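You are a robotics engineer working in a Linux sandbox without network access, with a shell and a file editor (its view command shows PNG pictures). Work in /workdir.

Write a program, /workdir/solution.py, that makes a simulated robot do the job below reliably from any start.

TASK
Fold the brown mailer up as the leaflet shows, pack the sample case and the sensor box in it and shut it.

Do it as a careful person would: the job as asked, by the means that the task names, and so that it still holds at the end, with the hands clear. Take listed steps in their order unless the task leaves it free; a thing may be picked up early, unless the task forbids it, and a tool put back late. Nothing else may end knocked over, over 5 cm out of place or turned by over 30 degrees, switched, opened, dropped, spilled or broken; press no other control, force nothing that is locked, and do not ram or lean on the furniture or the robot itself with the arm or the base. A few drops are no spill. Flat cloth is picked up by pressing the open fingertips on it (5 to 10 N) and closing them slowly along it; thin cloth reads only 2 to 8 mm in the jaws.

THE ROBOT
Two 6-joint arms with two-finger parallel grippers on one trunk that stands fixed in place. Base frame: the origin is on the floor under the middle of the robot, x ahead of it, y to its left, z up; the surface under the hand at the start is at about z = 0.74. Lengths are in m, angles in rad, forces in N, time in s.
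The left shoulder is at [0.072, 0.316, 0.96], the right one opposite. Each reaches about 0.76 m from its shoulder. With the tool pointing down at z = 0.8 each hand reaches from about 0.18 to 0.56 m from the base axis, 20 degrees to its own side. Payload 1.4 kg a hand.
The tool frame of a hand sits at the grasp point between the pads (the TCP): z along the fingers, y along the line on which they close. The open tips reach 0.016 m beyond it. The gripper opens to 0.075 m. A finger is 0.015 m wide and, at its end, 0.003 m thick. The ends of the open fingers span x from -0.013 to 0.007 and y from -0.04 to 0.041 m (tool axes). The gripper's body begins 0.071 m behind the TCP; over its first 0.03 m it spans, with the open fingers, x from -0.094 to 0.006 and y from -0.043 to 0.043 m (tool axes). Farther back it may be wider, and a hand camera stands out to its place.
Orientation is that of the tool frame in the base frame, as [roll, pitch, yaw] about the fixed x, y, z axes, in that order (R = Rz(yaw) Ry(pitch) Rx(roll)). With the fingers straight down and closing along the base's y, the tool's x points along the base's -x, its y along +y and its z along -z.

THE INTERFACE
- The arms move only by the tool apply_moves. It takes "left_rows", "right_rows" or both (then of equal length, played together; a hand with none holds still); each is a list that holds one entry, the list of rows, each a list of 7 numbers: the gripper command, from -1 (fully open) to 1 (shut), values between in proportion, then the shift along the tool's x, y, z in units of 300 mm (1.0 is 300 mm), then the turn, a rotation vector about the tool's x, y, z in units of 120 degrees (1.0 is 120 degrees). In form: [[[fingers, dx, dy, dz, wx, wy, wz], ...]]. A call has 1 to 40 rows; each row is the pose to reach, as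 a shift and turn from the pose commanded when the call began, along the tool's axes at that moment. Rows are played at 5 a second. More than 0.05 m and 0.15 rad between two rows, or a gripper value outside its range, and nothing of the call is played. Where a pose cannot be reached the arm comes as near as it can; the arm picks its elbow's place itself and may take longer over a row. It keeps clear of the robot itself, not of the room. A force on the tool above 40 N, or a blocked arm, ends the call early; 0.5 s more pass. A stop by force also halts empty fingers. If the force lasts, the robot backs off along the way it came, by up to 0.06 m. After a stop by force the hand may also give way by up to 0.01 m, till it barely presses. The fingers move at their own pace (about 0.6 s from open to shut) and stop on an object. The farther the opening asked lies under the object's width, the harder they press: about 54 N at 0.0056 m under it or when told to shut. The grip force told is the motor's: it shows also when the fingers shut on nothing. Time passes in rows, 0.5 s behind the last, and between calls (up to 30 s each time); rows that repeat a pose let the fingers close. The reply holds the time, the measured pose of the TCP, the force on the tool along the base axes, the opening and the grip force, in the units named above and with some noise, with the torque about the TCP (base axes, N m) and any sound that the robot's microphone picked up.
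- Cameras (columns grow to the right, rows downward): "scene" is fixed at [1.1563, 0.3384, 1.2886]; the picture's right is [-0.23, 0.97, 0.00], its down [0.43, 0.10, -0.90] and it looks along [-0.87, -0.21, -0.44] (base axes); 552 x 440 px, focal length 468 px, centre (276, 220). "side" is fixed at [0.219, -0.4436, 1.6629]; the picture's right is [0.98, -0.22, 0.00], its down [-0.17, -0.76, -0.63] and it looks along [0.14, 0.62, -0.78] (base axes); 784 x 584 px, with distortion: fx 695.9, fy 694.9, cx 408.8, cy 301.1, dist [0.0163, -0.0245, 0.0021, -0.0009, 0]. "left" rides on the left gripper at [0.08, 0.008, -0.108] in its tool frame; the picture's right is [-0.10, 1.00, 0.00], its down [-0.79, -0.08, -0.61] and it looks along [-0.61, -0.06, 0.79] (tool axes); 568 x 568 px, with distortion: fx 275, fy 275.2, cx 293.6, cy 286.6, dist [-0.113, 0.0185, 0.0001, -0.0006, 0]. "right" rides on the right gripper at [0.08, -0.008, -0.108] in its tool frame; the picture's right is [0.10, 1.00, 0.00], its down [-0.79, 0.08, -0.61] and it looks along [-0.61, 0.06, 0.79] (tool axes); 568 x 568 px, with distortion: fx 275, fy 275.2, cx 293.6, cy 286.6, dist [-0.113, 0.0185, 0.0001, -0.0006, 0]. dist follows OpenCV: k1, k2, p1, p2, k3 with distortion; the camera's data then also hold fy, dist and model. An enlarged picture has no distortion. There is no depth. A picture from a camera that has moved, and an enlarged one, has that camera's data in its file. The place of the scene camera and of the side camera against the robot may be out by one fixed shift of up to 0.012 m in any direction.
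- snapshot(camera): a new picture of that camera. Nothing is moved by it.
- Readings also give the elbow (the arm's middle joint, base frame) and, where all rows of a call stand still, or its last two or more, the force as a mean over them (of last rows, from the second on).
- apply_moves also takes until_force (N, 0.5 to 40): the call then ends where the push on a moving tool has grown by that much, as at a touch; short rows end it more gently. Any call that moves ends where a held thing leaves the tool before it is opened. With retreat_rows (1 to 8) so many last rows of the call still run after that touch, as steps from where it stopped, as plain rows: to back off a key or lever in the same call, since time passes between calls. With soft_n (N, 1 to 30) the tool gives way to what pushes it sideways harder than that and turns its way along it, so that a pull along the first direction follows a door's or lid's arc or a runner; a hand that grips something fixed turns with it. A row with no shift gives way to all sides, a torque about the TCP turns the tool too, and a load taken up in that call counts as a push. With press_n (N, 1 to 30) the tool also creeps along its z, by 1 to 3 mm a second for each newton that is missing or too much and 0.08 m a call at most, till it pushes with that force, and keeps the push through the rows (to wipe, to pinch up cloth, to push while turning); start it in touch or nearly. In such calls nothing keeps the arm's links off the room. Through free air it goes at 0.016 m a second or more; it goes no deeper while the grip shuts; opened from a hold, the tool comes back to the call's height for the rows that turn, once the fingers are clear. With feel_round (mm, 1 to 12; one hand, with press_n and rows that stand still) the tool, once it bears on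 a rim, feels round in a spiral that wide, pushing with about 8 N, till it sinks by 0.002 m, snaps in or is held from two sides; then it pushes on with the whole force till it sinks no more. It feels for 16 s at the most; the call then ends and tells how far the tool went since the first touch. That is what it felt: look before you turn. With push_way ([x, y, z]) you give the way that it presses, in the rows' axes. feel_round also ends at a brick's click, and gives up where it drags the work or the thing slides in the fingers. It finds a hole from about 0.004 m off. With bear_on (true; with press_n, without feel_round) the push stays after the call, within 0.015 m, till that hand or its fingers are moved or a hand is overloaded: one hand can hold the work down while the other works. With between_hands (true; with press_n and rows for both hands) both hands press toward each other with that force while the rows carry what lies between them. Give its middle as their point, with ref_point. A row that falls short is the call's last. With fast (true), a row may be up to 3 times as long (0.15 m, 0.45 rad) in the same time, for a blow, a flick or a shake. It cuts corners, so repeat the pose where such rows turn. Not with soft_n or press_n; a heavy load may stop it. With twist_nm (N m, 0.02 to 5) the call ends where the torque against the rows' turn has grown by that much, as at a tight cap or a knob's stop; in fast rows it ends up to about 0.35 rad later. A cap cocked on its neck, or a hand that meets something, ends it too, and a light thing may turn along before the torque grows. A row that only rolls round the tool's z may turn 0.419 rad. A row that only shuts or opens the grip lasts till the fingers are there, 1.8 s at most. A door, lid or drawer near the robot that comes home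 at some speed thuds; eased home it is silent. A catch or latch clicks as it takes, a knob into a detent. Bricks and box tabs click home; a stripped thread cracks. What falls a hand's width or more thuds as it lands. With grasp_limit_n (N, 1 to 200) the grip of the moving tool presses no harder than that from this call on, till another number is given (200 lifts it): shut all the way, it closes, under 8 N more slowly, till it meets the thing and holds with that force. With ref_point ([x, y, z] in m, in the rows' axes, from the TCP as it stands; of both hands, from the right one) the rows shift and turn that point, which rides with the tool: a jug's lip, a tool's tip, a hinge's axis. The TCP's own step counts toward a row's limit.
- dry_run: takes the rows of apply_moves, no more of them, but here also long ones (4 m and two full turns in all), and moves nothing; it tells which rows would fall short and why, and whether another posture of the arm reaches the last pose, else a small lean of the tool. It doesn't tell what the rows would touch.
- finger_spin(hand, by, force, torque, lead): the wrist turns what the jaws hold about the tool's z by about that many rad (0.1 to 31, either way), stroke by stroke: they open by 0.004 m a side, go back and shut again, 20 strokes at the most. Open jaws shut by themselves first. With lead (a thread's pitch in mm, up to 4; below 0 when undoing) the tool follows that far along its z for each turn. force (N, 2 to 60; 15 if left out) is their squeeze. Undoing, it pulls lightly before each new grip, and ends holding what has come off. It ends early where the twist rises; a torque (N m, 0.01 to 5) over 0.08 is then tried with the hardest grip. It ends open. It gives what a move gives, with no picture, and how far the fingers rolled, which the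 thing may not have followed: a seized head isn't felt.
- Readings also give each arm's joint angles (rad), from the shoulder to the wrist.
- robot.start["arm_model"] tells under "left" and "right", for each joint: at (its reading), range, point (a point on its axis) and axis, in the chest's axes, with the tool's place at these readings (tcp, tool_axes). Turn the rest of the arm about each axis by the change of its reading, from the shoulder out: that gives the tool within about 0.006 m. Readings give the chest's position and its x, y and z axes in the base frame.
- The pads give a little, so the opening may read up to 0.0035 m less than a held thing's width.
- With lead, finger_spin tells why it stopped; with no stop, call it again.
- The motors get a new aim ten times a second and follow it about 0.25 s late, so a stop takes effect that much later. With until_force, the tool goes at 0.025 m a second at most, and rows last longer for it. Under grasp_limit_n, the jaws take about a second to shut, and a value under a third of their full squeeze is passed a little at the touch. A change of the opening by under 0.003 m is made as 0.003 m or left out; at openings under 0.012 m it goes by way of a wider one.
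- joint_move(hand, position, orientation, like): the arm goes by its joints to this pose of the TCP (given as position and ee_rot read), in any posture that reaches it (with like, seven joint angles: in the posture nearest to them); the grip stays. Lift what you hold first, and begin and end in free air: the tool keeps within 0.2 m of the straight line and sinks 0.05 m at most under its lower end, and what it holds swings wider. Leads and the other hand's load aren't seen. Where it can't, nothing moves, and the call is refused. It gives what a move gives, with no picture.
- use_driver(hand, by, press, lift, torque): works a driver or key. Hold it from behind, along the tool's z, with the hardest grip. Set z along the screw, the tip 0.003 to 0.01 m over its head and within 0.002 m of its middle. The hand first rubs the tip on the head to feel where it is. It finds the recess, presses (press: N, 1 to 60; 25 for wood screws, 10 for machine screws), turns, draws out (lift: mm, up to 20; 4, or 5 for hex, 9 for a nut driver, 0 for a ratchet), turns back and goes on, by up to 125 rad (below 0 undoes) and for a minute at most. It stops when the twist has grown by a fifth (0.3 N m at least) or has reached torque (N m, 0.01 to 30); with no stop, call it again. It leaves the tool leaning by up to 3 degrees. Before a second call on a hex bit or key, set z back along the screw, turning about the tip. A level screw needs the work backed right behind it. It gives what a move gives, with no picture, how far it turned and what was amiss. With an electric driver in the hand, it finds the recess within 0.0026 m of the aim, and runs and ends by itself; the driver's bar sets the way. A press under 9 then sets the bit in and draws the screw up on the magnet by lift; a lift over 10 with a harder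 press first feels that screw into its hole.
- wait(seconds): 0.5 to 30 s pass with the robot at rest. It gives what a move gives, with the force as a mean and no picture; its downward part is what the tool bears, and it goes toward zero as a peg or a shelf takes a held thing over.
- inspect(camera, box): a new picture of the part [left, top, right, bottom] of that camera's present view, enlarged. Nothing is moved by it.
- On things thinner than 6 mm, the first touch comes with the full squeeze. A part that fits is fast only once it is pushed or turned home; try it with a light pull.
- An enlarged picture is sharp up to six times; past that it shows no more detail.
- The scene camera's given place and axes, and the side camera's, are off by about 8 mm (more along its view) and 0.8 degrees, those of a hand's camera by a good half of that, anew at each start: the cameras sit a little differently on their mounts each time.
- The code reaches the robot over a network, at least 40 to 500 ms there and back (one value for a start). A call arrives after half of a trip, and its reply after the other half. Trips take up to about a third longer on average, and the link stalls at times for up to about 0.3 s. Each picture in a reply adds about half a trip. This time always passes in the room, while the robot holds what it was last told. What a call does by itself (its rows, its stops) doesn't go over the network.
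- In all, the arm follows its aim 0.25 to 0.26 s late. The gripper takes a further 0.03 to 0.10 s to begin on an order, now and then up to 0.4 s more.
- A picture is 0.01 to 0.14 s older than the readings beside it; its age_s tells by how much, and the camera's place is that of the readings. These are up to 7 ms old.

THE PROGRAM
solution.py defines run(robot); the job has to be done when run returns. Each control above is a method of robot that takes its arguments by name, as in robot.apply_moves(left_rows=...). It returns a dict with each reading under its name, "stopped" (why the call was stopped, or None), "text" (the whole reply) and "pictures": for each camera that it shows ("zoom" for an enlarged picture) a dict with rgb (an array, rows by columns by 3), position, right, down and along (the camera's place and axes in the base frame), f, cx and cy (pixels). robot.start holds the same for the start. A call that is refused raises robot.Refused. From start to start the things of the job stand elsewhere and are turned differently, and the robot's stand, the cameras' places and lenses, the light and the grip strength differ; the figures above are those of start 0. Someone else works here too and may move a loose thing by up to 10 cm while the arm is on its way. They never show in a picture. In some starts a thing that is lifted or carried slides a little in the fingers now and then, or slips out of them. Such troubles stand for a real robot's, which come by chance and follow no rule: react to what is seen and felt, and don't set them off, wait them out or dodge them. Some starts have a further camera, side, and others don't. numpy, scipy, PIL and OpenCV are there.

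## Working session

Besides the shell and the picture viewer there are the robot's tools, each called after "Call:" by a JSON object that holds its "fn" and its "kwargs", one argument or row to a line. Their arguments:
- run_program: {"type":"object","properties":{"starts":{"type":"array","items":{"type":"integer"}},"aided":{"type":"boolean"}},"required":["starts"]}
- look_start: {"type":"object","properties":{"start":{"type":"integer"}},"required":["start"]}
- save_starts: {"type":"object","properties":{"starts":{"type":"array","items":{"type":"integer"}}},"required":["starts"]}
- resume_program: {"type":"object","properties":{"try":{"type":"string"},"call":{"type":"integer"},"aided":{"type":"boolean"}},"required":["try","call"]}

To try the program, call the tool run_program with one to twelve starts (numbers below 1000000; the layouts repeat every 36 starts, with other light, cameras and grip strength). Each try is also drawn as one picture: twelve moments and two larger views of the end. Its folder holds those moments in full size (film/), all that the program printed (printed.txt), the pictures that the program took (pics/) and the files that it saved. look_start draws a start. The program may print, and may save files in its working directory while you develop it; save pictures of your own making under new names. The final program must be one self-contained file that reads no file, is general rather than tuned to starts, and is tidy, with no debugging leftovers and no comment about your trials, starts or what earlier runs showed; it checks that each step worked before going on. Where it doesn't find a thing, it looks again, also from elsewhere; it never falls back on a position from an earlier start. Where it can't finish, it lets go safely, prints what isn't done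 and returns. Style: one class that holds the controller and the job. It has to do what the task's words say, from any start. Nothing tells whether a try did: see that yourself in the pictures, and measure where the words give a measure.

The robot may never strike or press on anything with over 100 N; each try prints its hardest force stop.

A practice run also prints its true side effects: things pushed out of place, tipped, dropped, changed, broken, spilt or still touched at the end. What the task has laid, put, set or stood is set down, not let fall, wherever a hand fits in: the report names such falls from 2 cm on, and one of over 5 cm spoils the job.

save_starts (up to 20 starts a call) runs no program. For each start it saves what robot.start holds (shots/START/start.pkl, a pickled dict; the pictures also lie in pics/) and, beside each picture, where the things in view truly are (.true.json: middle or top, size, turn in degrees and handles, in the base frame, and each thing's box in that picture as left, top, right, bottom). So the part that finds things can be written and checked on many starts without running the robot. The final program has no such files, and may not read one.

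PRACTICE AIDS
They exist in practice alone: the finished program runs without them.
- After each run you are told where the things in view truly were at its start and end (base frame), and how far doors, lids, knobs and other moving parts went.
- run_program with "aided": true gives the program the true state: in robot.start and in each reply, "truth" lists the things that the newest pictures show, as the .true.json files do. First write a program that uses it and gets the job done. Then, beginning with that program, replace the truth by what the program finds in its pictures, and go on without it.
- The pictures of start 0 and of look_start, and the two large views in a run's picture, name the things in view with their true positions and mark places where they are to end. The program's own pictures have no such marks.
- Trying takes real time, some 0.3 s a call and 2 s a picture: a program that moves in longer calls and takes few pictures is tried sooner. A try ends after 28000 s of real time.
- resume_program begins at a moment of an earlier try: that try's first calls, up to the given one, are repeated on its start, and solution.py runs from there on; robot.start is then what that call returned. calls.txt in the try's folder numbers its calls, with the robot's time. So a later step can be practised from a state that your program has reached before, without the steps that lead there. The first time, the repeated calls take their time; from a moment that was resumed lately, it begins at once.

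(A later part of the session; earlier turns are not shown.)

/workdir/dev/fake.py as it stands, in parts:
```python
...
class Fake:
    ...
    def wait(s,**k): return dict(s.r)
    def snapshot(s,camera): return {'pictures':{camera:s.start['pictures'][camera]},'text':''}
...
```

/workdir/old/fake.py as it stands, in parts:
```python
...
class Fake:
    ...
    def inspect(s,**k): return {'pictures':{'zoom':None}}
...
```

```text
truly, at the end (base frame, m): brown mailer middle [0.402, -0.006, 0.741], turned -88.0 degrees; sample case middle [0.384, -0.01, 0.752], turned 94.0 degrees; brown mailer inside top [0.406, -0.006, 0.743], turned -88.0 degrees; sensor box middle [0.438, -0.014, 0.753], turned -87.0 degrees; brown mailer right wall top middle [0.406, -0.111, 0.806], turned to 93.4 degrees (shut 90.0, open 0.0); brown mailer left wall top middle [0.398, 0.099, 0.806], turned to 93.0 degrees (shut 90.0, open 0.0); brown mailer right outer wall middle [0.406, -0.115, 0.774], turned to 89.6 degrees (shut 90.0, open 0.0); brown mailer right front ear middle [0.369, -0.113, 0.773], turned to 89.6 degrees (shut 90.0, open 0.0); brown mailer right lid wing middle [0.405, -0.104, 0.78], turned to 89.1 degrees (shut 90.0, open 0.0); brown mailer right inner wall middle [0.406, -0.108, 0.774], turned to 86.0 degrees (shut 90.0, open 0.0); brown mailer left outer wall middle [0.398, 0.102, 0.774], turned to 89.6 degrees (shut 90.0, open 0.0); brown mailer right back ear middle [0.442, -0.11, 0.772], turned to 89.6 degrees (shut 90.0, open 0.0); brown mailer left front ear middle [0.361, 0.097, 0.773], turned to 89.6 degrees (shut 90.0, open 0.0); brown mailer left lid wing middle [0.398, 0.091, 0.78], turned to 89.1 degrees (shut 90.0, open 0.0); brown mailer left inner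 wall middle [0.398, 0.095, 0.774], turned to 86.3 degrees (shut 90.0, open 0.0); brown mailer left back ear middle [0.434, 0.1, 0.772], turned to 89.6 degrees (shut 90.0, open 0.0)
truly, parts that move: brown mailer right front ear turns from 90 (shut) to 0 (open) degrees: -0 at the start, -0 to 132.4 on the way, 89.6 at the end; brown mailer front wall turns from 90 (shut) to 0 (open) degrees: 0 at the start, -0.3 to 92 on the way, 89.2 at the end; brown mailer right outer wall turns from 90 (shut) to 0 (open) degrees: -0 at the start, -0 to 109.9 on the way, 89.6 at the end; brown mailer right wall top turns from 90 (shut) to 0 (open) degrees: -0 at the start, -0.1 to 99.2 on the way, 93.4 at the end; brown mailer right inner wall turns from 90 (shut) to 0 (open) degrees: -0 at the start, -0 to 104 on the way, 86 at the end; brown mailer right back ear turns from 90 (shut) to 0 (open) degrees: 0 at the start, 0 to 129.1 on the way, 89.6 at the end; brown mailer left front ear turns from 90 (shut) to 0 (open) degrees: -0 at the start, -0 to 132.7 on the way, 89.6 at the end; brown mailer back wall turns from 90 (shut) to 0 (open) degrees: -0 at the start, -0.2 to 92 on the way, 91.2 at the end
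The mailer is folded, packed and shut.

start 257: the program ran to its end; ended at 861 s after 399 calls; force stops 0; side effects: none; picture: runs/151_start257/film.png
truly, at the start (base frame, m): brown mailer middle [0.41, 0.002, 0.741], turned -56.0 degrees; sample case middle [0.559, 0.329, 0.749], turned 37.0 degrees; brown mailer inside top [0.413, 0.004, 0.743], turned -56.0 degrees; sensor box middle [0.484, -0.3, 0.75], turned 126.0 degrees; brown mailer front wall middle [0.328, -0.054, 0.741], turned to 0.0 degrees (shut 90.0, open 0.0); brown mailer right front ear middle [0.405, -0.165, 0.741], turned to -0.0 degrees (shut 90.0, open 0.0); brown mailer right outer wall middle [0.49, -0.115, 0.741], turned to 0.0 degrees (shut 90.0, open 0.0); brown mailer left front ear middle [0.253, 0.058, 0.741], turned to -0.0 degrees (shut 90.0, open 0.0); brown mailer right wall top middle [0.51, -0.144, 0.741], turned to 0.0 degrees (shut 90.0, open 0.0); brown mailer left outer wall middle [0.331, 0.118, 0.741], turned to 0.0 degrees (shut 90.0, open 0.0); brown mailer right inner wall middle [0.53, -0.174, 0.741], turned to 0.0 degrees (shut 90.0, open 0.0); brown mailer back wall middle [0.492, 0.058, 0.741], turned to -0.0 degrees (shut 90.0, open 0.0); brown mailer left wall top middle [0.31, 0.148, 0.741], turned to 0.0 degrees (shut 90.0, open 0.0); brown mailer right back ear middle [0.567, -0.055, 0.741], turned to 0.0 degrees (shut 90.0, open 0.0); brown mailer left inner wall middle [0.291, 0.177, 0.741], turned to 0.0 degrees (shut 90.0, open 0.0); brown mailer left back ear middle [0.415, 0.168, 0.741], turned to 0.0 degrees (shut 90.0, open 0.0)
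truly, at the end (base frame, m): brown mailer middle [0.403, -0.007, 0.741], turned -87.0 degrees; sample case middle [0.387, -0.008, 0.752], turned -87.0 degrees; brown mailer inside top [0.407, -0.007, 0.743], turned -87.0 degrees; sensor box middle [0.441, -0.012, 0.753], turned -88.0 degrees; brown mailer right wall top middle [0.408, -0.112, 0.806], turned to 93.4 degrees (shut 90.0, open 0.0); brown mailer left wall top middle [0.398, 0.098, 0.806], turned to 93.0 degrees (shut 90.0, open 0.0); brown mailer right outer wall middle [0.408, -0.116, 0.774], turned to 89.6 degrees (shut 90.0, open 0.0); brown mailer right front ear middle [0.371, -0.114, 0.773], turned to 89.6 degrees (shut 90.0, open 0.0); brown mailer right lid wing middle [0.407, -0.105, 0.78], turned to 89.1 degrees (shut 90.0, open 0.0); brown mailer right inner wall middle [0.408, -0.108, 0.774], turned to 86.0 degrees (shut 90.0, open 0.0); brown mailer left outer wall middle [0.398, 0.101, 0.774], turned to 89.6 degrees (shut 90.0, open 0.0); brown mailer left front ear middle [0.361, 0.096, 0.773], turned to 89.6 degrees (shut 90.0, open 0.0); brown mailer left lid wing middle [0.398, 0.09, 0.78], turned to 89.1 degrees (shut 90.0, open 0.0); brown mailer right back ear middle [0.444, -0.111, 0.772], turned to 89.6 degrees (shut 90.0, open 0.0); brown mailer left inner wall middle [0.398, 0.094, 0.774], turned to 86.4 degrees (shut 90.0, open 0.0); brown mailer left back ear middle [0.434, 0.099, 0.772], turned to 89.6 degrees (shut 90.0, open 0.0)
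truly, parts that move: brown mailer front wall turns from 90 (shut) to 0 (open) degrees: 0 at the start, 0 to 92 on the way, 89.2 at the end; brown mailer right front ear turns from 90 (shut) to 0 (open) degrees: -0 at the start, -0 to 129.2 on the way, 89.6 at the end; brown mailer right outer wall turns from 90 (shut) to 0 (open) degrees: 0 at the start, 0 to 109.6 on the way, 89.6 at the end; brown mailer left front ear turns from 90 (shut) to 0 (open) degrees: -0 at the start, -0 to 131.9 on the way, 89.6 at the end; brown mailer right wall top turns from 90 (shut) to 0 (open) degrees: 0 at the start, 0 to 99.2 on the way, 93.4 at the end; brown mailer left outer wall turns from 90 (shut) to 0 (open) degrees: 0 at the start, 0 to 109.4 on the way, 89.6 at the end; brown mailer right inner wall turns from 90 (shut) to 0 (open) degrees: 0 at the start, 0 to 106.6 on the way, 86 at the end; brown mailer back wall turns from 90 (shut) to 0 (open) degrees: -0 at the start, -0 to 92 on the way, 91.2 at the end
The mailer is folded, packed and shut.

start 258: the program ran to its end; ended at 918 s after 409 calls; force stops 0; side effects: none; picture: runs/151_start258/film.png
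truly, at the start (base frame, m): brown mailer middle [0.406, 0.152, 0.741], turned -128.0 degrees; sample case middle [0.583, 0.426, 0.749], turned -78.0 degrees; brown mailer inside top [0.409, 0.149, 0.743], turned -128.0 degrees; sensor box middle [0.314, -0.233, 0.75], turned 64.0 degrees; brown mailer right inner wall middle [0.275, -0.015, 0.741], turned to 0.0 degrees (shut 90.0, open 0.0); brown mailer right wall top middle [0.297, 0.013, 0.741], turned to 0.0 degrees (shut 90.0, open 0.0); brown mailer right outer wall middle [0.319, 0.041, 0.741], turned to 0.0 degrees (shut 90.0, open 0.0); brown mailer right back ear middle [0.4, -0.015, 0.741], turned to 0.0 degrees (shut 90.0, open 0.0); brown mailer right front ear middle [0.246, 0.106, 0.741], turned to -0.0 degrees (shut 90.0, open 0.0); brown mailer right lid wing middle [0.487, -0.066, 0.741], turned to 0.0 degrees (shut 90.0, open 0.0); brown mailer back wall middle [0.484, 0.091, 0.741], turned to -0.0 degrees (shut 90.0, open 0.0); brown mailer front wall middle [0.328, 0.213, 0.741], turned to 0.0 degrees (shut 90.0, open 0.0); brown mailer lid middle [0.561, 0.031, 0.741], turned to -0.0 degrees (shut 90.0, open 0.0); brown mailer left front ear middle [0.413, 0.318, 0.741], turned to -0.0 degrees (shut 90.0, open 0.0); brown mailer tuck flap middle [0.634, -0.027, 0.741], turned to -0.0 degrees (shut 90.0, open 0.0); brown mailer left outer wall middle [0.493, 0.263, 0.741], turned to 0.0 degrees (shut 90.0, open 0.0)
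truly, at the end (base frame, m): brown mailer middle [0.401, -0.002, 0.741], turned -87.0 degrees; sample case middle [0.384, 0.002, 0.752], turned 94.0 degrees; brown mailer inside top [0.405, -0.002, 0.743], turned -87.0 degrees; sensor box middle [0.438, 0.004, 0.753], turned 93.0 degrees; brown mailer right wall top middle [0.405, -0.107, 0.806], turned to 93.1 degrees (shut 90.0, open 0.0); brown mailer left wall top middle [0.396, 0.103, 0.806], turned to 93.1 degrees (shut 90.0, open 0.0); brown mailer right outer wall middle [0.405, -0.11, 0.774], turned to 89.6 degrees (shut 90.0, open 0.0); brown mailer left outer wall middle [0.396, 0.107, 0.774], turned to 89.6 degrees (shut 90.0, open 0.0); brown mailer right front ear middle [0.368, -0.108, 0.773], turned to 89.6 degrees (shut 90.0, open 0.0); brown mailer right lid wing middle [0.405, -0.099, 0.78], turned to 89.1 degrees (shut 90.0, open 0.0); brown mailer left lid wing middle [0.396, 0.096, 0.78], turned to 89.1 degrees (shut 90.0, open 0.0); brown mailer left front ear middle [0.359, 0.102, 0.773], turned to 89.6 degrees (shut 90.0, open 0.0); brown mailer right inner wall middle [0.405, -0.103, 0.774], turned to 86.2 degrees (shut 90.0, open 0.0); brown mailer left inner wall middle [0.396, 0.1, 0.774], turned to 86.3 degrees (shut 90.0, open 0.0); brown mailer left back ear middle [0.432, 0.105, 0.772], turned to 89.6 degrees (shut 90.0, open 0.0); brown mailer right back ear middle [0.441, -0.105, 0.772], turned to 89.6 degrees (shut 90.0, open 0.0)
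truly, parts that move: brown mailer right inner wall turns from 90 (shut) to 0 (open) degrees: 0 at the start, 0 to 107.5 on the way, 86.2 at the end; brown mailer right wall top turns from 90 (shut) to 0 (open) degrees: 0 at the start, 0 to 99.3 on the way, 93.1 at the end; brown mailer right outer wall turns from 90 (shut) to 0 (open) degrees: 0 at the start, 0 to 110.8 on the way, 89.6 at the end; brown mailer right back ear turns from 90 (shut) to 0 (open) degrees: 0 at the start, 0 to 130.6 on the way, 89.6 at the end; brown mailer right front ear turns from 90 (shut) to 0 (open) degrees: -0 at the start, -0 to 132.6 on the way, 89.6 at the end; brown mailer right lid wing turns from 90 (shut) to 0 (open) degrees: 0 at the start, -0.2 to 93.9 on the way, 89.1 at the end; brown mailer back wall turns from 90 (shut) to 0 (open) degrees: -0 at the start, -0.3 to 92 on the way, 91.1 at the end; brown mailer front wall turns from 90 (shut) to 0 (open) degrees: 0 at the start, -0.4 to 92 on the way, 89.2 at the end
The mailer is folded, packed and shut.

start 259: the program ran to its end; ended at 966 s after 396 calls; force stops 0; side effects: none; picture: runs/151_start259/film.png
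truly, at the start (base frame, m): brown mailer middle [0.412, 0.124, 0.741], turned -63.0 degrees; sample case middle [0.442, 0.403, 0.749], turned -66.0 degrees; brown mailer inside top [0.416, 0.126, 0.743], turned -63.0 degrees; sensor box middle [0.548, -0.183, 0.75], turned -56.0 degrees; brown mailer left inner wall middle [0.317, 0.314, 0.741], turned to 0.0 degrees (shut 90.0, open 0.0); brown mailer left wall top middle [0.333, 0.283, 0.741], turned to 0.0 degrees (shut 90.0, open 0.0); brown mailer left outer wall middle [0.349, 0.251, 0.741], turned to 0.0 degrees (shut 90.0, open 0.0); brown mailer left front ear middle [0.265, 0.201, 0.741], turned to -0.0 degrees (shut 90.0, open 0.0); brown mailer left back ear middle [0.439, 0.289, 0.741], turned to 0.0 degrees (shut 90.0, open 0.0)
truly, at the end (base frame, m): brown mailer middle [0.399, -0.006, 0.741], turned -87.0 degrees; sample case middle [0.382, -0.009, 0.752], turned 93.0 degrees; brown mailer inside top [0.403, -0.006, 0.743], turned -87.0 degrees; sensor box middle [0.435, -0.012, 0.753], turned -87.0 degrees; brown mailer right wall top middle [0.404, -0.111, 0.806], turned to 93.1 degrees (shut 90.0, open 0.0); brown mailer left wall top middle [0.394, 0.099, 0.806], turned to 93.0 degrees (shut 90.0, open 0.0); brown mailer right outer wall middle [0.404, -0.115, 0.774], turned to 89.6 degrees (shut 90.0, open 0.0); brown mailer right front ear middle [0.367, -0.113, 0.773], turned to 89.6 degrees (shut 90.0, open 0.0); brown mailer right lid wing middle [0.404, -0.104, 0.78], turned to 89.1 degrees (shut 90.0, open 0.0); brown mailer right inner wall middle [0.404, -0.108, 0.774], turned to 86.2 degrees (shut 90.0, open 0.0); brown mailer left outer wall middle [0.394, 0.102, 0.774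], turned to 89.6 degrees (shut 90.0, open 0.0); brown mailer right back ear middle [0.44, -0.11, 0.772], turned to 89.6 degrees (shut 90.0, open 0.0); brown mailer left lid wing middle [0.394, 0.091, 0.78], turned to 89.1 degrees (shut 90.0, open 0.0); brown mailer left front ear middle [0.357, 0.097, 0.773], turned to 89.6 degrees (shut 90.0, open 0.0); brown mailer left inner wall middle [0.394, 0.095, 0.774], turned to 86.4 degrees (shut 90.0, open 0.0); brown mailer left back ear middle [0.43, 0.1, 0.772], turned to 89.6 degrees (shut 90.0, open 0.0)
truly, parts that move: brown mailer left inner wall turns from 90 (shut) to 0 (open) degrees: 0 at the start, 0 to 110.1 on the way, 86.4 at the end; brown mailer left wall top turns from 90 (shut) to 0 (open) degrees: 0 at the start, 0 to 98.8 on the way, 93 at the end; brown mailer left outer wall turns from 90 (shut) to 0 (open) degrees: 0 at the start, 0 to 110.2 on the way, 89.6 at the end; brown mailer left front ear turns from 90 (shut) to 0 (open) degrees: -0 at the start, -0 to 131.5 on the way, 89.6 at the end; brown mailer left back ear turns from 90 (shut) to 0 (open) degrees: 0 at the start, 0 to 128.9 on the way, 89.6 at the end; brown mailer right front ear turns from 90 (shut) to 0 (open) degrees: -0 at the start, -0 to 129.3 on the way, 89.6 at the end; brown mailer right inner wall turns from 90 (shut) to 0 (open) degrees: 0 at the start, 0 to 110.5 on the way, 86.2 at the end; brown mailer right wall top turns from 90 (shut) to 0 (open) degrees: 0 at the start, 0 to 98.8 on the way, 93.1 at the end
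The mailer is folded, packed and shut.

start 260: the program ran to its end; ended at 1158 s after 541 calls; force stops 0; side effects: none; picture: runs/151_start260/film.png
truly, at the start (base frame, m): brown mailer middle [0.535, 0.203, 0.741], turned 97.0 degrees; sample case middle [0.545, 0.495, 0.749], turned -177.0 degrees; brown mailer inside top [0.531, 0.202, 0.743], turned 97.0 degrees; sensor box middle [0.704, -0.14, 0.75], turned 39.0 degrees; brown mailer right lid wing middle [0.324, 0.299, 0.741], turned to 0.0 degrees (shut 90.0, open 0.0); brown mailer right back ear middle [0.421, 0.325, 0.741], turned to 0.0 degrees (shut 90.0, open 0.0); brown mailer right inner wall middle [0.509, 0.413, 0.741], turned to 0.0 degrees (shut 90.0, open 0.0)
truly, at the end (base frame, m): brown mailer middle [0.408, -0.007, 0.741], turned -87.0 degrees; sample case middle [0.393, -0.01, 0.752], turned 94.0 degrees; sensor box middle [0.446, -0.008, 0.753], turned 94.0 degrees; brown mailer right wall top middle [0.413, -0.112, 0.806], turned to 93.0 degrees (shut 90.0, open 0.0); brown mailer left wall top middle [0.402, 0.098, 0.806], turned to 93.0 degrees (shut 90.0, open 0.0); brown mailer right front ear middle [0.376, -0.114, 0.773], turned to 89.6 degrees (shut 90.0, open 0.0); brown mailer right outer wall middle [0.414, -0.116, 0.774], turned to 89.6 degrees (shut 90.0, open 0.0); brown mailer right lid wing middle [0.413, -0.104, 0.78], turned to 89.1 degrees (shut 90.0, open 0.0); brown mailer right inner wall middle [0.413, -0.108, 0.774], turned to 86.4 degrees (shut 90.0, open 0.0); brown mailer left outer wall middle [0.402, 0.101, 0.774], turned to 89.6 degrees (shut 90.0, open 0.0); brown mailer right back ear middle [0.449, -0.11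, 0.772], turned to 89.6 degrees (shut 90.0, open 0.0); brown mailer left front ear middle [0.365, 0.096, 0.773], turned to 89.6 degrees (shut 90.0, open 0.0); brown mailer left lid wing middle [0.402, 0.09, 0.78], turned to 89.1 degrees (shut 90.0, open 0.0); brown mailer left inner wall middle [0.402, 0.094, 0.774], turned to 86.4 degrees (shut 90.0, open 0.0); brown mailer left back ear middle [0.438, 0.1, 0.772], turned to 89.6 degrees (shut 90.0, open 0.0); brown mailer lid middle [0.408, -0.007, 0.804], turned to 90.9 degrees (shut 90.0, open 0.0)
truly, parts that move: brown mailer right lid wing turns from 90 (shut) to 0 (open) degrees: 0 at the start, 0 to 93.3 on the way, 89.1 at the end; brown mailer right back ear turns from 90 (shut) to 0 (open) degrees: 0 at the start, 0 to 129.4 on the way, 89.6 at the end; brown mailer right inner wall turns from 90 (shut) to 0 (open) degrees: 0 at the start, 0 to 110.6 on the way, 86.4 at the end; brown mailer left inner wall turns from 90 (shut) to 0 (open) degrees: 0 at the start, 0 to 110.5 on the way, 86.4 at the end; brown mailer left lid wing turns from 90 (shut) to 0 (open) degrees: 0 at the start, 0 to 94.1 on the way, 89.1 at the end; brown mailer left back ear turns from 90 (shut) to 0 (open) degrees: 0 at the start, 0 to 125.6 on the way, 89.6 at the end; brown mailer left wall top turns from 90 (shut) to 0 (open) degrees: 0 at the start, 0 to 99 on the way, 93 at the end; brown mailer lid turns from 90 (shut) to 0 (open) degrees: -0 at the start, -4.3 to 90.9 on the way, 90.9 at the end
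Trying again to clear the things out of the way: the sensor box slipped out.
Trying again to pack the things: the sample case slipped out.
The mailer is folded, packed and shut.

start 261: the program ran to its end; ended at 871 s after 410 calls; force stops 0; side effects: none; picture: runs/151_start261/film.png
truly, at the start (base frame, m): brown mailer middle [0.429, 0.132, 0.741], turned -94.0 degrees; sample case middle [0.541, 0.487, 0.749], turned -173.0 degrees; brown mailer inside top [0.433, 0.132, 0.743], turned -94.0 degrees; sensor box middle [0.63, -0.148, 0.75], turned -137.0 degrees; brown mailer left inner wall middle [0.444, 0.344, 0.741], turned to 0.0 degrees (shut 90.0, open 0.0); brown mailer left front ear middle [0.341, 0.274, 0.741], turned to -0.0 degrees (shut 90.0, open 0.0); brown mailer right inner wall middle [0.414, -0.079, 0.741], turned to 0.0 degrees (shut 90.0, open 0.0); brown mailer left wall top middle [0.442, 0.309, 0.741], turned to 0.0 degrees (shut 90.0, open 0.0); brown mailer left outer wall middle [0.439, 0.273, 0.741], turned to 0.0 degrees (shut 90.0, open 0.0); brown mailer right wall top middle [0.417, -0.044, 0.741], turned to 0.0 degrees (shut 90.0, open 0.0)
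truly, at the end (base frame, m): brown mailer middle [0.405, -0.007, 0.741], turned -88.0 degrees; sample case middle [0.387, -0.009, 0.752], turned 93.0 degrees; brown mailer inside top [0.409, -0.007, 0.743], turned -88.0 degrees; sensor box middle [0.441, -0.012, 0.753], turned -88.0 degrees; brown mailer right wall top middle [0.409, -0.112, 0.806], turned to 93.1 degrees (shut 90.0, open 0.0); brown mailer left wall top middle [0.401, 0.098, 0.806], turned to 92.9 degrees (shut 90.0, open 0.0); brown mailer right outer wall middle [0.41, -0.116, 0.774], turned to 89.6 degrees (shut 90.0, open 0.0); brown mailer right front ear middle [0.373, -0.114, 0.773], turned to 89.6 degrees (shut 90.0, open 0.0); brown mailer right lid wing middle [0.409, -0.104, 0.78], turned to 89.1 degrees (shut 90.0, open 0.0); brown mailer right inner wall middle [0.409, -0.108, 0.774], turned to 86.3 degrees (shut 90.0, open 0.0); brown mailer left outer wall middle [0.401, 0.101, 0.774], turned to 89.6 degrees (shut 90.0, open 0.0); brown mailer right back ear middle [0.445, -0.111, 0.772], turned to 89.6 degrees (shut 90.0, open 0.0); brown mailer left front ear middle [0.364, 0.096, 0.773], turned to 89.6 degrees (shut 90.0, open 0.0); brown mailer left lid wing middle [0.401, 0.09, 0.78], turned to 89.1 degrees (shut 90.0, open 0.0); brown mailer left inner wall middle [0.401, 0.094, 0.774], turned to 86.4 degrees (shut 90.0, open 0.0); brown mailer left back ear middle [0.437, 0.099, 0.772], turned to 89.6 degrees (shut 90.0, open 0.0)
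truly, parts that move: brown mailer left inner wall turns from 90 (shut) to 0 (open) degrees: 0 at the start, 0 to 111.2 on the way, 86.4 at the end; brown mailer left front ear turns from 90 (shut) to 0 (open) degrees: -0 at the start, -0 to 130.6 on the way, 89.6 at the end; brown mailer right inner wall turns from 90 (shut) to 0 (open) degrees: 0 at the start, 0 to 108.1 on the way, 86.3 at the end; brown mailer left wall top turns from 90 (shut) to 0 (open) degrees: 0 at the start, 0 to 99.1 on the way, 92.9 at the end; brown mailer left outer wall turns from 90 (shut) to 0 (open) degrees: 0 at the start, 0 to 109.3 on the way, 89.6 at the end; brown mailer right wall top turns from 90 (shut) to 0 (open) degrees: 0 at the start, 0 to 99.7 on the way, 93.1 at the end; brown mailer right outer wall turns from 90 (shut) to 0 (open) degrees: 0 at the start, 0 to 109.9 on the way, 89.6 at the end; brown mailer right front ear turns from 90 (shut) to 0 (open) degrees: -0 at the start, -0 to 129.9 on the way, 89.6 at the end
The mailer is folded, packed and shut.

start 262: the program ran to its end; ended at 909 s after 397 calls; force stops 0; side effects: none; picture: runs/151_start262/film.png
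truly, at the start (base frame, m): brown mailer middle [0.363, 0.046, 0.741], turned -61.0 degrees; sample case middle [0.341, 0.342, 0.749], turned -8.0 degrees; brown mailer inside top [0.367, 0.048, 0.743], turned -61.0 degrees; sensor box middle [0.374, -0.322, 0.75], turned -145.0 degrees; brown mailer left wall top middle [0.279, 0.201, 0.741], turned to 0.0 degrees (shut 90.0, open 0.0); brown mailer left back ear middle [0.385, 0.211, 0.741], turned to 0.0 degrees (shut 90.0, open 0.0); brown mailer left outer wall middle [0.296, 0.17, 0.741], turned to 0.0 degrees (shut 90.0, open 0.0); brown mailer left inner wall middle [0.262, 0.232, 0.741], turned to 0.0 degrees (shut 90.0, open 0.0); brown mailer front wall middle [0.276, -0.001, 0.741], turned to 0.0 degrees (shut 90.0, open 0.0); brown mailer right front ear middle [0.342, -0.119, 0.741], turned to -0.0 degrees (shut 90.0, open 0.0); brown mailer left front ear middle [0.213, 0.118, 0.741], turned to -0.0 degrees (shut 90.0, open 0.0); brown mailer left lid wing middle [0.479, 0.247, 0.741], turned to 0.0 degrees (shut 90.0, open 0.0); brown mailer back wall middle [0.45, 0.093, 0.741], turned to -0.0 degrees (shut 90.0, open 0.0); brown mailer right outer wall middle [0.43, -0.078, 0.741], turned to 0.0 degrees (shut 90.0, open 0.0); brown mailer right wall top middle [0.448, -0.11, 0.741], turned to 0.0 degrees (shut 90.0, open 0.0); brown mailer lid middle [0.536, 0.14, 0.741], turned to -0.0 degrees (shut 90.0, open 0.0)
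truly, at the end (base frame, m): brown mailer middle [0.402, -0.006, 0.741], turned -88.0 degrees; brown mailer inside top [0.406, -0.006, 0.743], turned -88.0 degrees; sensor box middle [0.438, -0.011, 0.753], turned -87.0 degrees; brown mailer right wall top middle [0.406, -0.112, 0.806], turned to 93.2 degrees (shut 90.0, open 0.0); brown mailer left wall top middle [0.398, 0.099, 0.806], turned to 93.0 degrees (shut 90.0, open 0.0); brown mailer right outer wall middle [0.407, -0.115, 0.774], turned to 89.6 degrees (shut 90.0, open 0.0); brown mailer right front ear middle [0.369, -0.113, 0.773], turned to 89.6 degrees (shut 90.0, open 0.0); brown mailer right lid wing middle [0.406, -0.104, 0.78], turned to 89.1 degrees (shut 90.0, open 0.0); brown mailer right inner wall middle [0.406, -0.108, 0.774], turned to 86.2 degrees (shut 90.0, open 0.0); brown mailer left outer wall middle [0.398, 0.102, 0.774], turned to 89.6 degrees (shut 90.0, open 0.0); brown mailer left lid wing middle [0.398, 0.091, 0.78], turned to 89.1 degrees (shut 90.0, open 0.0); brown mailer left front ear middle [0.361, 0.097, 0.773], turned to 89.6 degrees (shut 90.0, open 0.0); brown mailer left inner wall middle [0.398, 0.095, 0.774], turned to 86.4 degrees (shut 90.0, open 0.0); brown mailer right back ear middle [0.442, -0.11, 0.772], turned to 89.6 degrees (shut 90.0, open 0.0); brown mailer left back ear middle [0.434, 0.1, 0.772], turned to 89.6 degrees (shut 90.0, open 0.0); brown mailer lid middle [0.402, -0.006, 0.804], turned to 90.9 degrees (shut 90.0, open 0.0)
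truly, parts that move: brown mailer left wall top turns from 90 (shut) to 0 (open) degrees: 0 at the start, 0 to 99.5 on the way, 93 at the end; brown mailer left back ear turns from 90 (shut) to 0 (open) degrees: 0 at the start, 0 to 130.4 on the way, 89.6 at the end; brown mailer left outer wall turns from 90 (shut) to 0 (open) degrees: 0 at the start, 0 to 110.9 on the way, 89.6 at the end; brown mailer left inner wall turns from 90 (shut) to 0 (open) degrees: 0 at the start, 0 to 107.3 on the way, 86.4 at the end; brown mailer front wall turns from 90 (shut) to 0 (open) degrees: 0 at the start, -0.1 to 92 on the way, 89.2 at the end; brown mailer right front ear turns from 90 (shut) to 0 (open) degrees: -0 at the start, -0 to 131.3 on the way, 89.6 at the end; brown mailer left front ear turns from 90 (shut) to 0 (open) degrees: -0 at the start, -0 to 132.3 on the way, 89.6 at the end; brown mailer left lid wing turns from 90 (shut) to 0 (open) degrees: 0 at the start, -0.1 to 95.4 on the way, 89.1 at the end
The mailer is folded, packed and shut.
```

```bash
cd /workdir; cat tmp/ends.py; python3 tmp/ends.py 151; ls runs/151_start254; ls runs/151_start254/pics | wc -l; cat runs/151_start254/printed.txt; sed -n '195,300p' runs/151_start254/calls.txt | cut -c1-110
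```

```text
import sys,glob,cv2,numpy as np
ims=[]
for d in sorted(glob.glob(f'runs/{sys.argv[1]}_start*')):
    f=sorted(glob.glob(d+'/pics/*_right.png')+glob.glob(d+'/pics/*_right.jpg'),key=lambda p:int(p.split('/')[-1].split('_')[0]))[-1]
    im=cv2.imread(f); im=cv2.resize(im[40:400,120:568],(280,225),interpolation=cv2.INTER_AREA)
    cv2.putText(im,d.split('start')[1],(4,18),0,0.6,(0,0,255),2); ims.append(im)
while len(ims)%4: ims.append(0*ims[0])
cv2.imwrite('tmp/a.png',np.vstack([np.hstack(ims[i:i+4]) for i in range(0,len(ims),4)]))
calls.txt
film
film.png
pics
printed.txt
solution.py
160
Trying again to fold the mailer up: a hand met something: stopped in row 2 (right hand): the force on the tool passed its limit at 40 N (the readings are from after the stop); the commanded pose is now the measured one.
Trying again to fold the mailer up: the mailer is not where it was.
Trying again to fold the mailer up: the blank is out of reach.
Stopped: the blank is out of reach. Still to do: fold the mailer up, pack the things, shut the lid.
195 440.2 s apply_moves
196 440.4 s snapshot
197 443.0 s apply_moves
198 444.3 s apply_moves
199 453.8 s apply_moves
200 457.5 s apply_moves
201 458.7 s apply_moves
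202 460.4 s apply_moves
203 461.9 s apply_moves
204 462.1 s snapshot
205 464.3 s apply_moves
206 466.0 s apply_moves
207 467.7 s apply_moves
208 469.7 s apply_moves
209 473.4 s apply_moves
210 475.9 s apply_moves
211 477.0 s apply_moves
212 478.3 s apply_moves
213 480.0 s apply_moves
214 482.1 s apply_moves
215 483.3 s apply_moves
216 484.8 s apply_moves
217 486.3 s apply_moves
218 490.1 s apply_moves
219 490.2 s snapshot
220 491.8 s apply_moves
221 494.3 s apply_moves
222 495.6 s apply_moves
223 496.9 s apply_moves
224 498.2 s apply_moves
225 499.7 s apply_moves
226 501.1 s apply_moves
227 502.8 s apply_moves
228 509.1 s apply_moves
229 509.3 s snapshot
230 511.4 s apply_moves
231 513.0 s apply_moves
232 518.8 s apply_moves
233 521.4 s apply_moves
234 523.1 s apply_moves
235 526.8 s apply_moves
236 528.5 s apply_moves
237 528.7 s snapshot
238 530.7 s apply_moves
239 530.9 s snapshot
240 532.9 s apply_moves
241 533.1 s snapshot
242 536.1 s apply_moves
243 536.2 s snapshot
244 538.5 s apply_moves
245 539.9 s apply_moves
246 543.4 s apply_moves
247 545.4 s apply_moves
248 546.8 s apply_moves
249 548.4 s apply_moves
250 551.3 s apply_moves
251 553.4 s apply_moves
252 555.7 s apply_moves
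253 557.6 s apply_moves
254 559.1 s apply_moves
255 561.1 s apply_moves
256 563.1 s apply_moves
257 564.6 s apply_moves
258 566.4 s apply_moves
259 568.3 s apply_moves
260 569.8 s apply_moves
261 571.9 s apply_moves
262 573.8 s apply_moves
263 575.2 s apply_moves
264 577.3 s apply_moves
265 579.4 s apply_moves
266 581.2 s apply_moves
267 582.5 s apply_moves
268 584.2 s apply_moves
269 585.7 s apply_moves
270 593.4 s apply_moves
271 594.4 s joint_move
272 595.6 s apply_moves
273 598.1 s apply_moves
274 600.2 s apply_moves
275 602.5 s apply_moves
276 602.6 s snapshot
277 607.3 s apply_moves
278 607.4 s snapshot
279 610.1 s apply_moves
280 612.8 s apply_moves
281 614.9 s apply_moves
282 616.2 s apply_moves
283 617.5 s apply_moves
284 618.4 s apply_moves
285 619.9 s apply_moves
286 621.4 s apply_moves
287 622.9 s apply_moves
288 624.6 s apply_moves
289 629.8 s apply_moves
290 630.7 s joint_move
291 636.1 s apply_moves
292 639.4 s apply_moves
293 639.6 s snapshot
294 643.7 s apply_moves
295 643.8 s snapshot
296 646.3 s apply_moves
297 646.5 s snapshot
298 651.3 s apply_moves
299 651.5 s snapshot
300 653.6 s apply_moves
```

View /workdir/tmp/a.png

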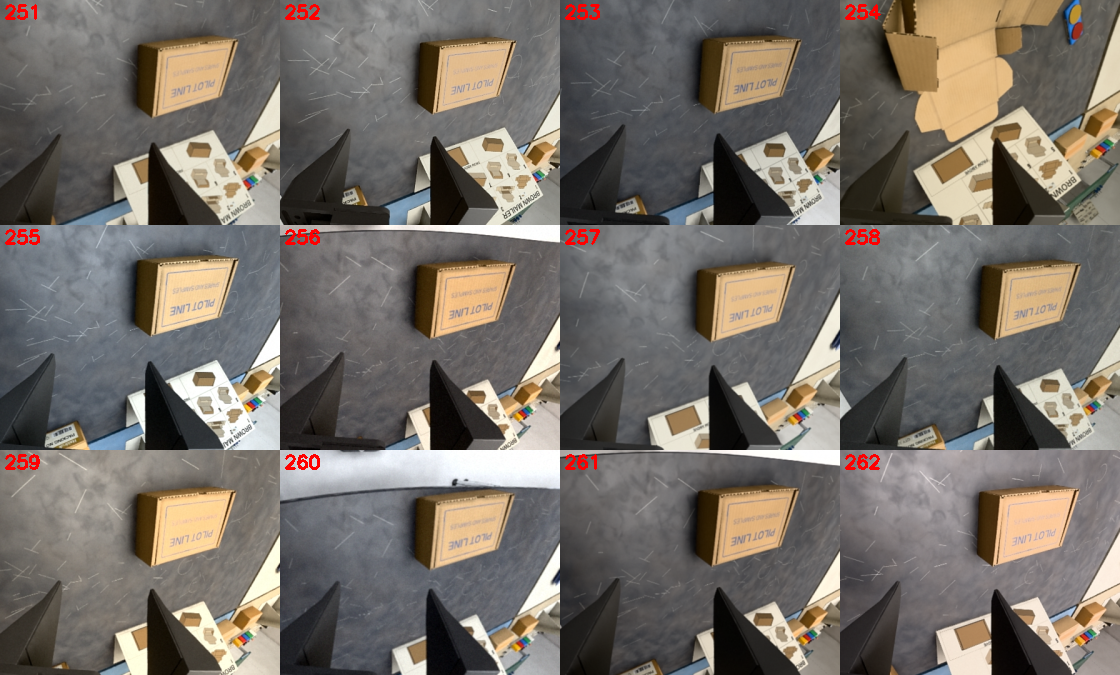

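View /workdir/runs/151_start254/film.png

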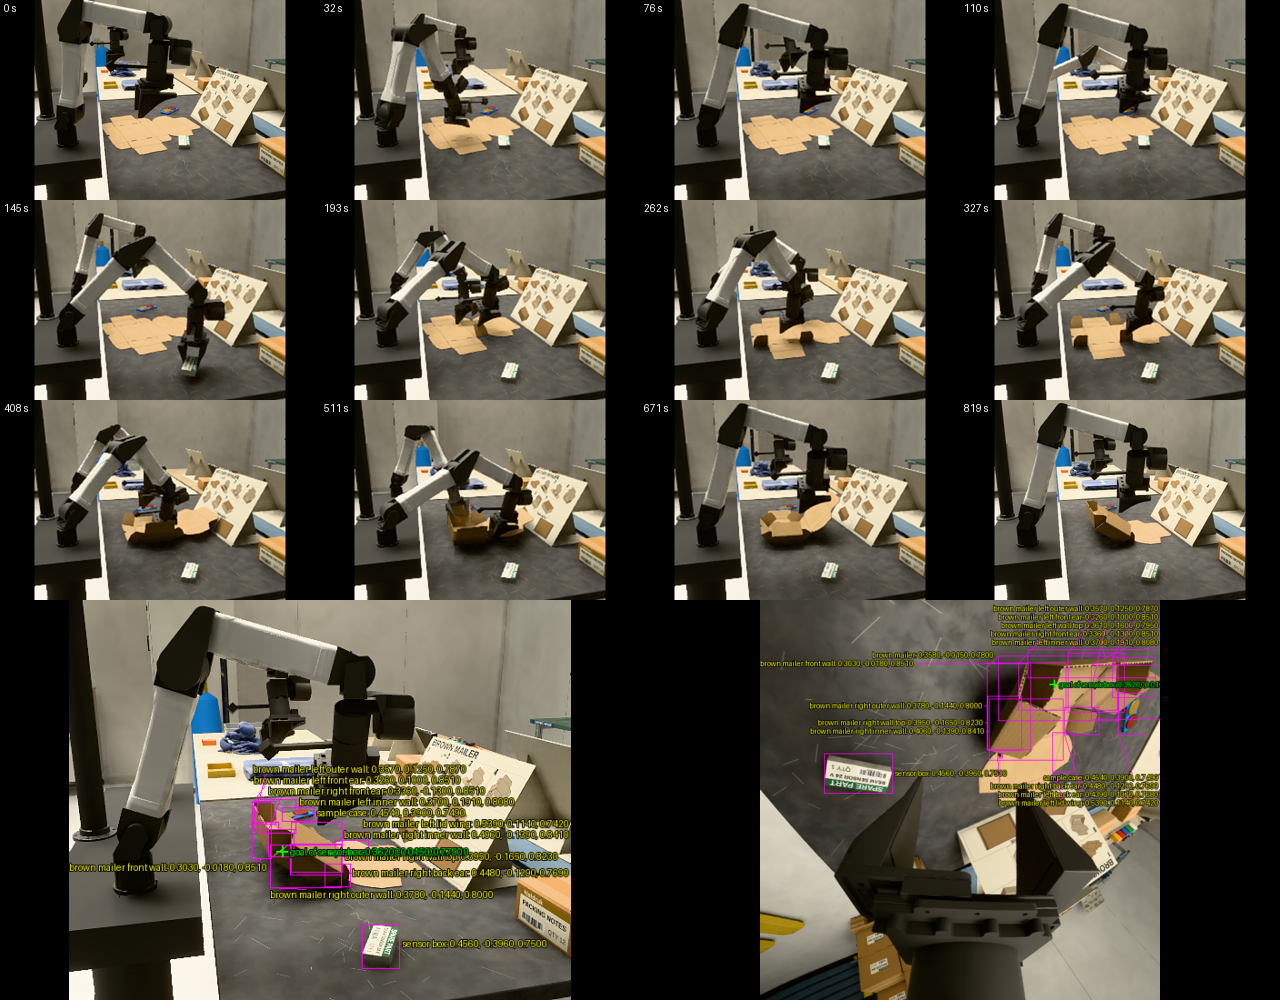

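```bash
cd /workdir; ls runs/151_start254/pics | grep png | tail -45 | tr '\n' ' '; sed -n '300,365p' runs/151_start254/calls.txt | awk '{printf "%s:%s ",$1,substr($4,1,2)}'
```

```text
168_right.png 178_right.png 182_right.png 191_right.png 195_left.png 200_right.png 210_right.png 216_right.png 221_left.png 231_left.png 240_right.png 256_left.png 266_right.png 275_right.png 277_right.png 279_right.png 281_right.png 317_right.png 319_right.png 335_right.png 337_right.png 339_right.png 341_right.png 344_left.png 346_left.png 348_left.png 350_left.png 355_right.png 365_right.png 369_right.png 371_right.png 373_right.png 375_right.png 378_left.png 380_left.png 382_left.png 385_left.png 390_right.png 392_right.png 394_right.png 396_right.png 400_left.png 402_left.png 404_left.png 406_left.png 300:ap 301:ap 302:sn 303:ap 304:sn 305:ap 306:sn 307:ap 308:sn 309:ap 310:ap 311:ap 312:sn 313:ap 314:ap 315:ap 316:ap 317:ap 318:ap 319:ap 320:ap 321:sn 322:ap 323:ap 324:ap 325:sn 326:ap 327:sn 328:ap 329:sn 330:ap 331:sn 332:ap 333:ap 334:sn 335:ap 336:sn 337:ap 338:sn 339:ap 340:sn 341:ap 342:ap 343:ap 344:ap 345:sn 346:ap 347:sn 348:ap 349:sn 350:ap 351:sn 352:ap 353:ap 354:sn 355:ap 356:sn 357:ap 358:sn 359:ap 360:sn 361:ap 362:ap 363:ap 
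```

```bash
cd /workdir; python3 - <<'Q'
import cv2,numpy as np
ims=[]
for n in '256_left 266_right 275_right 277_right 279_right 281_right 317_right 355_right 365_right'.split():
    im=cv2.resize(cv2.imread(f'runs/151_start254/pics/{n}.png'),(420,420),interpolation=cv2.INTER_AREA); cv2.putText(im,n,(4,18),0,0.6,(0,0,255),2); ims.append(im)
cv2.imwrite('tmp/a.png',np.vstack([np.hstack(ims[i:i+3]) for i in range(0,9,3)]))
Q
```

```text
(no output)
```

View /workdir/tmp/a.png

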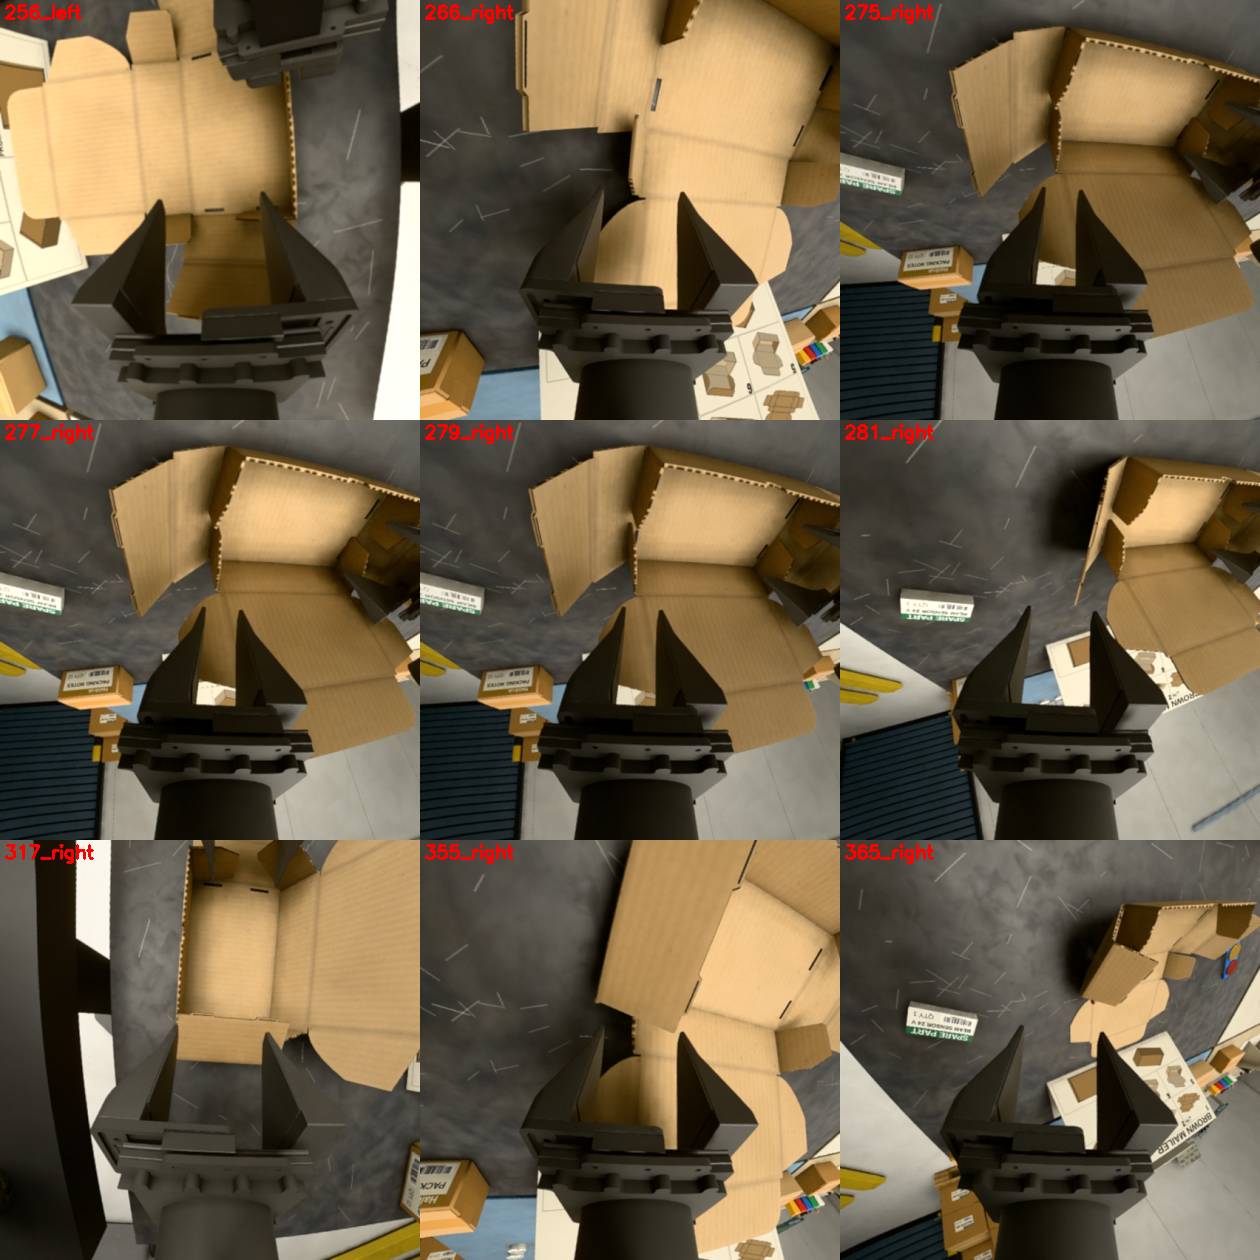

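```bash
cd /workdir; cat > tmp/probe.py <<'Q'
import numpy as np
def run(robot):
    seen={}
    for cam in ('left','right','scene'):
        r=robot.snapshot(camera=cam)
        for t in r.get('truth',[]): seen[t['name'].replace('brown mailer ','')]=t
    print({k:round(t['now']) for k,t in seen.items() if 'now' in t}, seen['brown mailer']['centre'], seen['brown mailer']['yaw'])
    print({k:v for k,v in r.items() if k.startswith('left_')})
    robot.inspect(camera='scene',box=[180,170,400,345])
    robot.wait(seconds=3)
    r=robot.snapshot(camera='right')
    print({t['name'].replace('brown mailer ',''):round(t['now']) for t in r['truth'] if 'now' in t})
Q
cp tmp/probe.py solution.py
```

```text
(no output)
```

Call:
{"fn": "resume_program", "kwargs": {
  "try": "151_start254",
  "call": 236,
  "aided": true
}}

```text
start 254: the program ran to its end; ended at 534 s after 6 calls; force stops 0; side effects: mailer left front ear is still touched; mailer left back ear is still touched; mailer left inner is still touched; picture: runs/152_start254/film.png
truly, at the start (base frame, m): brown mailer middle [0.328, 0.041, 0.741], turned -80.0 degrees; sample case middle [0.575, 0.309, 0.749], turned 44.0 degrees; brown mailer inside top [0.332, 0.042, 0.743], turned -80.0 degrees; sensor box middle [0.513, -0.152, 0.75], turned -106.0 degrees; brown mailer left inner wall middle [0.29, 0.25, 0.741], turned to 0.0 degrees (shut 90.0, open 0.0); brown mailer right inner wall middle [0.366, -0.167, 0.741], turned to 0.0 degrees (shut 90.0, open 0.0); brown mailer left wall top middle [0.296, 0.215, 0.741], turned to 0.0 degrees (shut 90.0, open 0.0); brown mailer right wall top middle [0.36, -0.133, 0.741], turned to 0.0 degrees (shut 90.0, open 0.0); brown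 mailer left outer wall middle [0.302, 0.18, 0.741], turned to 0.0 degrees (shut 90.0, open 0.0); brown mailer right front ear middle [0.256, -0.109, 0.741], turned to -0.0 degrees (shut 90.0, open 0.0); brown mailer left front ear middle [0.207, 0.156, 0.741], turned to -0.0 degrees (shut 90.0, open 0.0); brown mailer right outer wall middle [0.353, -0.097, 0.741], turned to 0.0 degrees (shut 90.0, open 0.0); brown mailer left back ear middle [0.4, 0.192, 0.741], turned to 0.0 degrees (shut 90.0, open 0.0)
truly, at the end (base frame, m): brown mailer middle [0.364, -0.013, 0.742], turned -94.0 degrees; sample case middle [0.454, 0.39, 0.749], turned 29.0 degrees; brown mailer inside top [0.368, -0.013, 0.743], turned -94.0 degrees; sensor box middle [0.456, -0.396, 0.75], turned -120.0 degrees; brown mailer left front ear middle [0.331, 0.098, 0.776], turned to 84.1 degrees (shut 90.0, open 0.0); brown mailer left back ear middle [0.408, 0.087, 0.772], turned to 94.3 degrees (shut 90.0, open 0.0); brown mailer right lid wing middle [0.419, -0.139, 0.873], turned to 0.0 degrees (shut 90.0, open 0.0); brown mailer left outer wall middle [0.374, 0.122, 0.76], turned to 34.7 degrees (shut 90.0, open 0.0); brown mailer left wall top middle [0.376, 0.151, 0.781], turned to 3.2 degrees (shut 90.0, open 0.0); brown mailer right inner wall middle [0.35, -0.188, 0.819], turned to 10.3 degrees (shut 90.0, open 0.0); brown mailer left lid wing middle [0.438, 0.103, 0.873], turned to -0.0 degrees (shut 90.0, open 0.0); brown mailer left inner wall middle [0.378, 0.175, 0.807], turned to 10.8 degrees (shut 90.0, open 0.0); brown mailer front wall middle [0.294, -0.008, 0.774], turned to 83.0 degrees (shut 90.0, open 0.0); brown mailer back wall middle [0.43, -0.018, 0.774], turned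 to 90.9 degrees (shut 90.0, open 0.0); brown mailer right wall top middle [0.352, -0.17, 0.789], turned to 4.6 degrees (shut 90.0, open 0.0); brown mailer lid middle [0.428, -0.018, 0.871], turned to -0.4 degrees (shut 90.0, open 0.0)
truly, parts that move: brown mailer left inner wall turns from 90 (shut) to 0 (open) degrees: 0 at the start, 0 to 30.1 on the way, 10.8 at the end; brown mailer right inner wall turns from 90 (shut) to 0 (open) degrees: 0 at the start, 0 to 26 on the way, 10.3 at the end; brown mailer left wall top turns from 90 (shut) to 0 (open) degrees: 0 at the start, 0 to 17.1 on the way, 3.2 at the end; brown mailer right wall top turns from 90 (shut) to 0 (open) degrees: 0 at the start, 0 to 17.6 on the way, 4.6 at the end; brown mailer left outer wall turns from 90 (shut) to 0 (open) degrees: 0 at the start, 0 to 108.8 on the way, 34.7 at the end; brown mailer right front ear turns from 90 (shut) to 0 (open) degrees: -0 at the start, -0 to 131.5 on the way, 84.8 at the end; brown mailer left front ear turns from 90 (shut) to 0 (open) degrees: -0 at the start, -0 to 131.1 on the way, 84.1 at the end; brown mailer right outer wall turns from 90 (shut) to 0 (open) degrees: 0 at the start, 0 to 109.4 on the way, 44.2 at the end
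{'left front ear': 84, 'left back ear': 94, 'right lid wing': 0, 'left outer wall': 35, 'left wall top': 3, 'right inner wall': 10, 'left lid wing': 0, 'left inner wall': 11, 'front wall': 83, 'back wall': 91, 'right wall top': 5, 'lid': 0} [0.364, -0.013, 0.742] -94.0
{}
{'left front ear': 84, 'left back ear': 94, 'right lid wing': 0, 'left outer wall': 35, 'left wall top': 3, 'right inner wall': 10, 'left lid wing': 0, 'left inner wall': 11, 'front wall': 83, 'back wall': 91, 'right wall top': 5, 'lid': 0}
```

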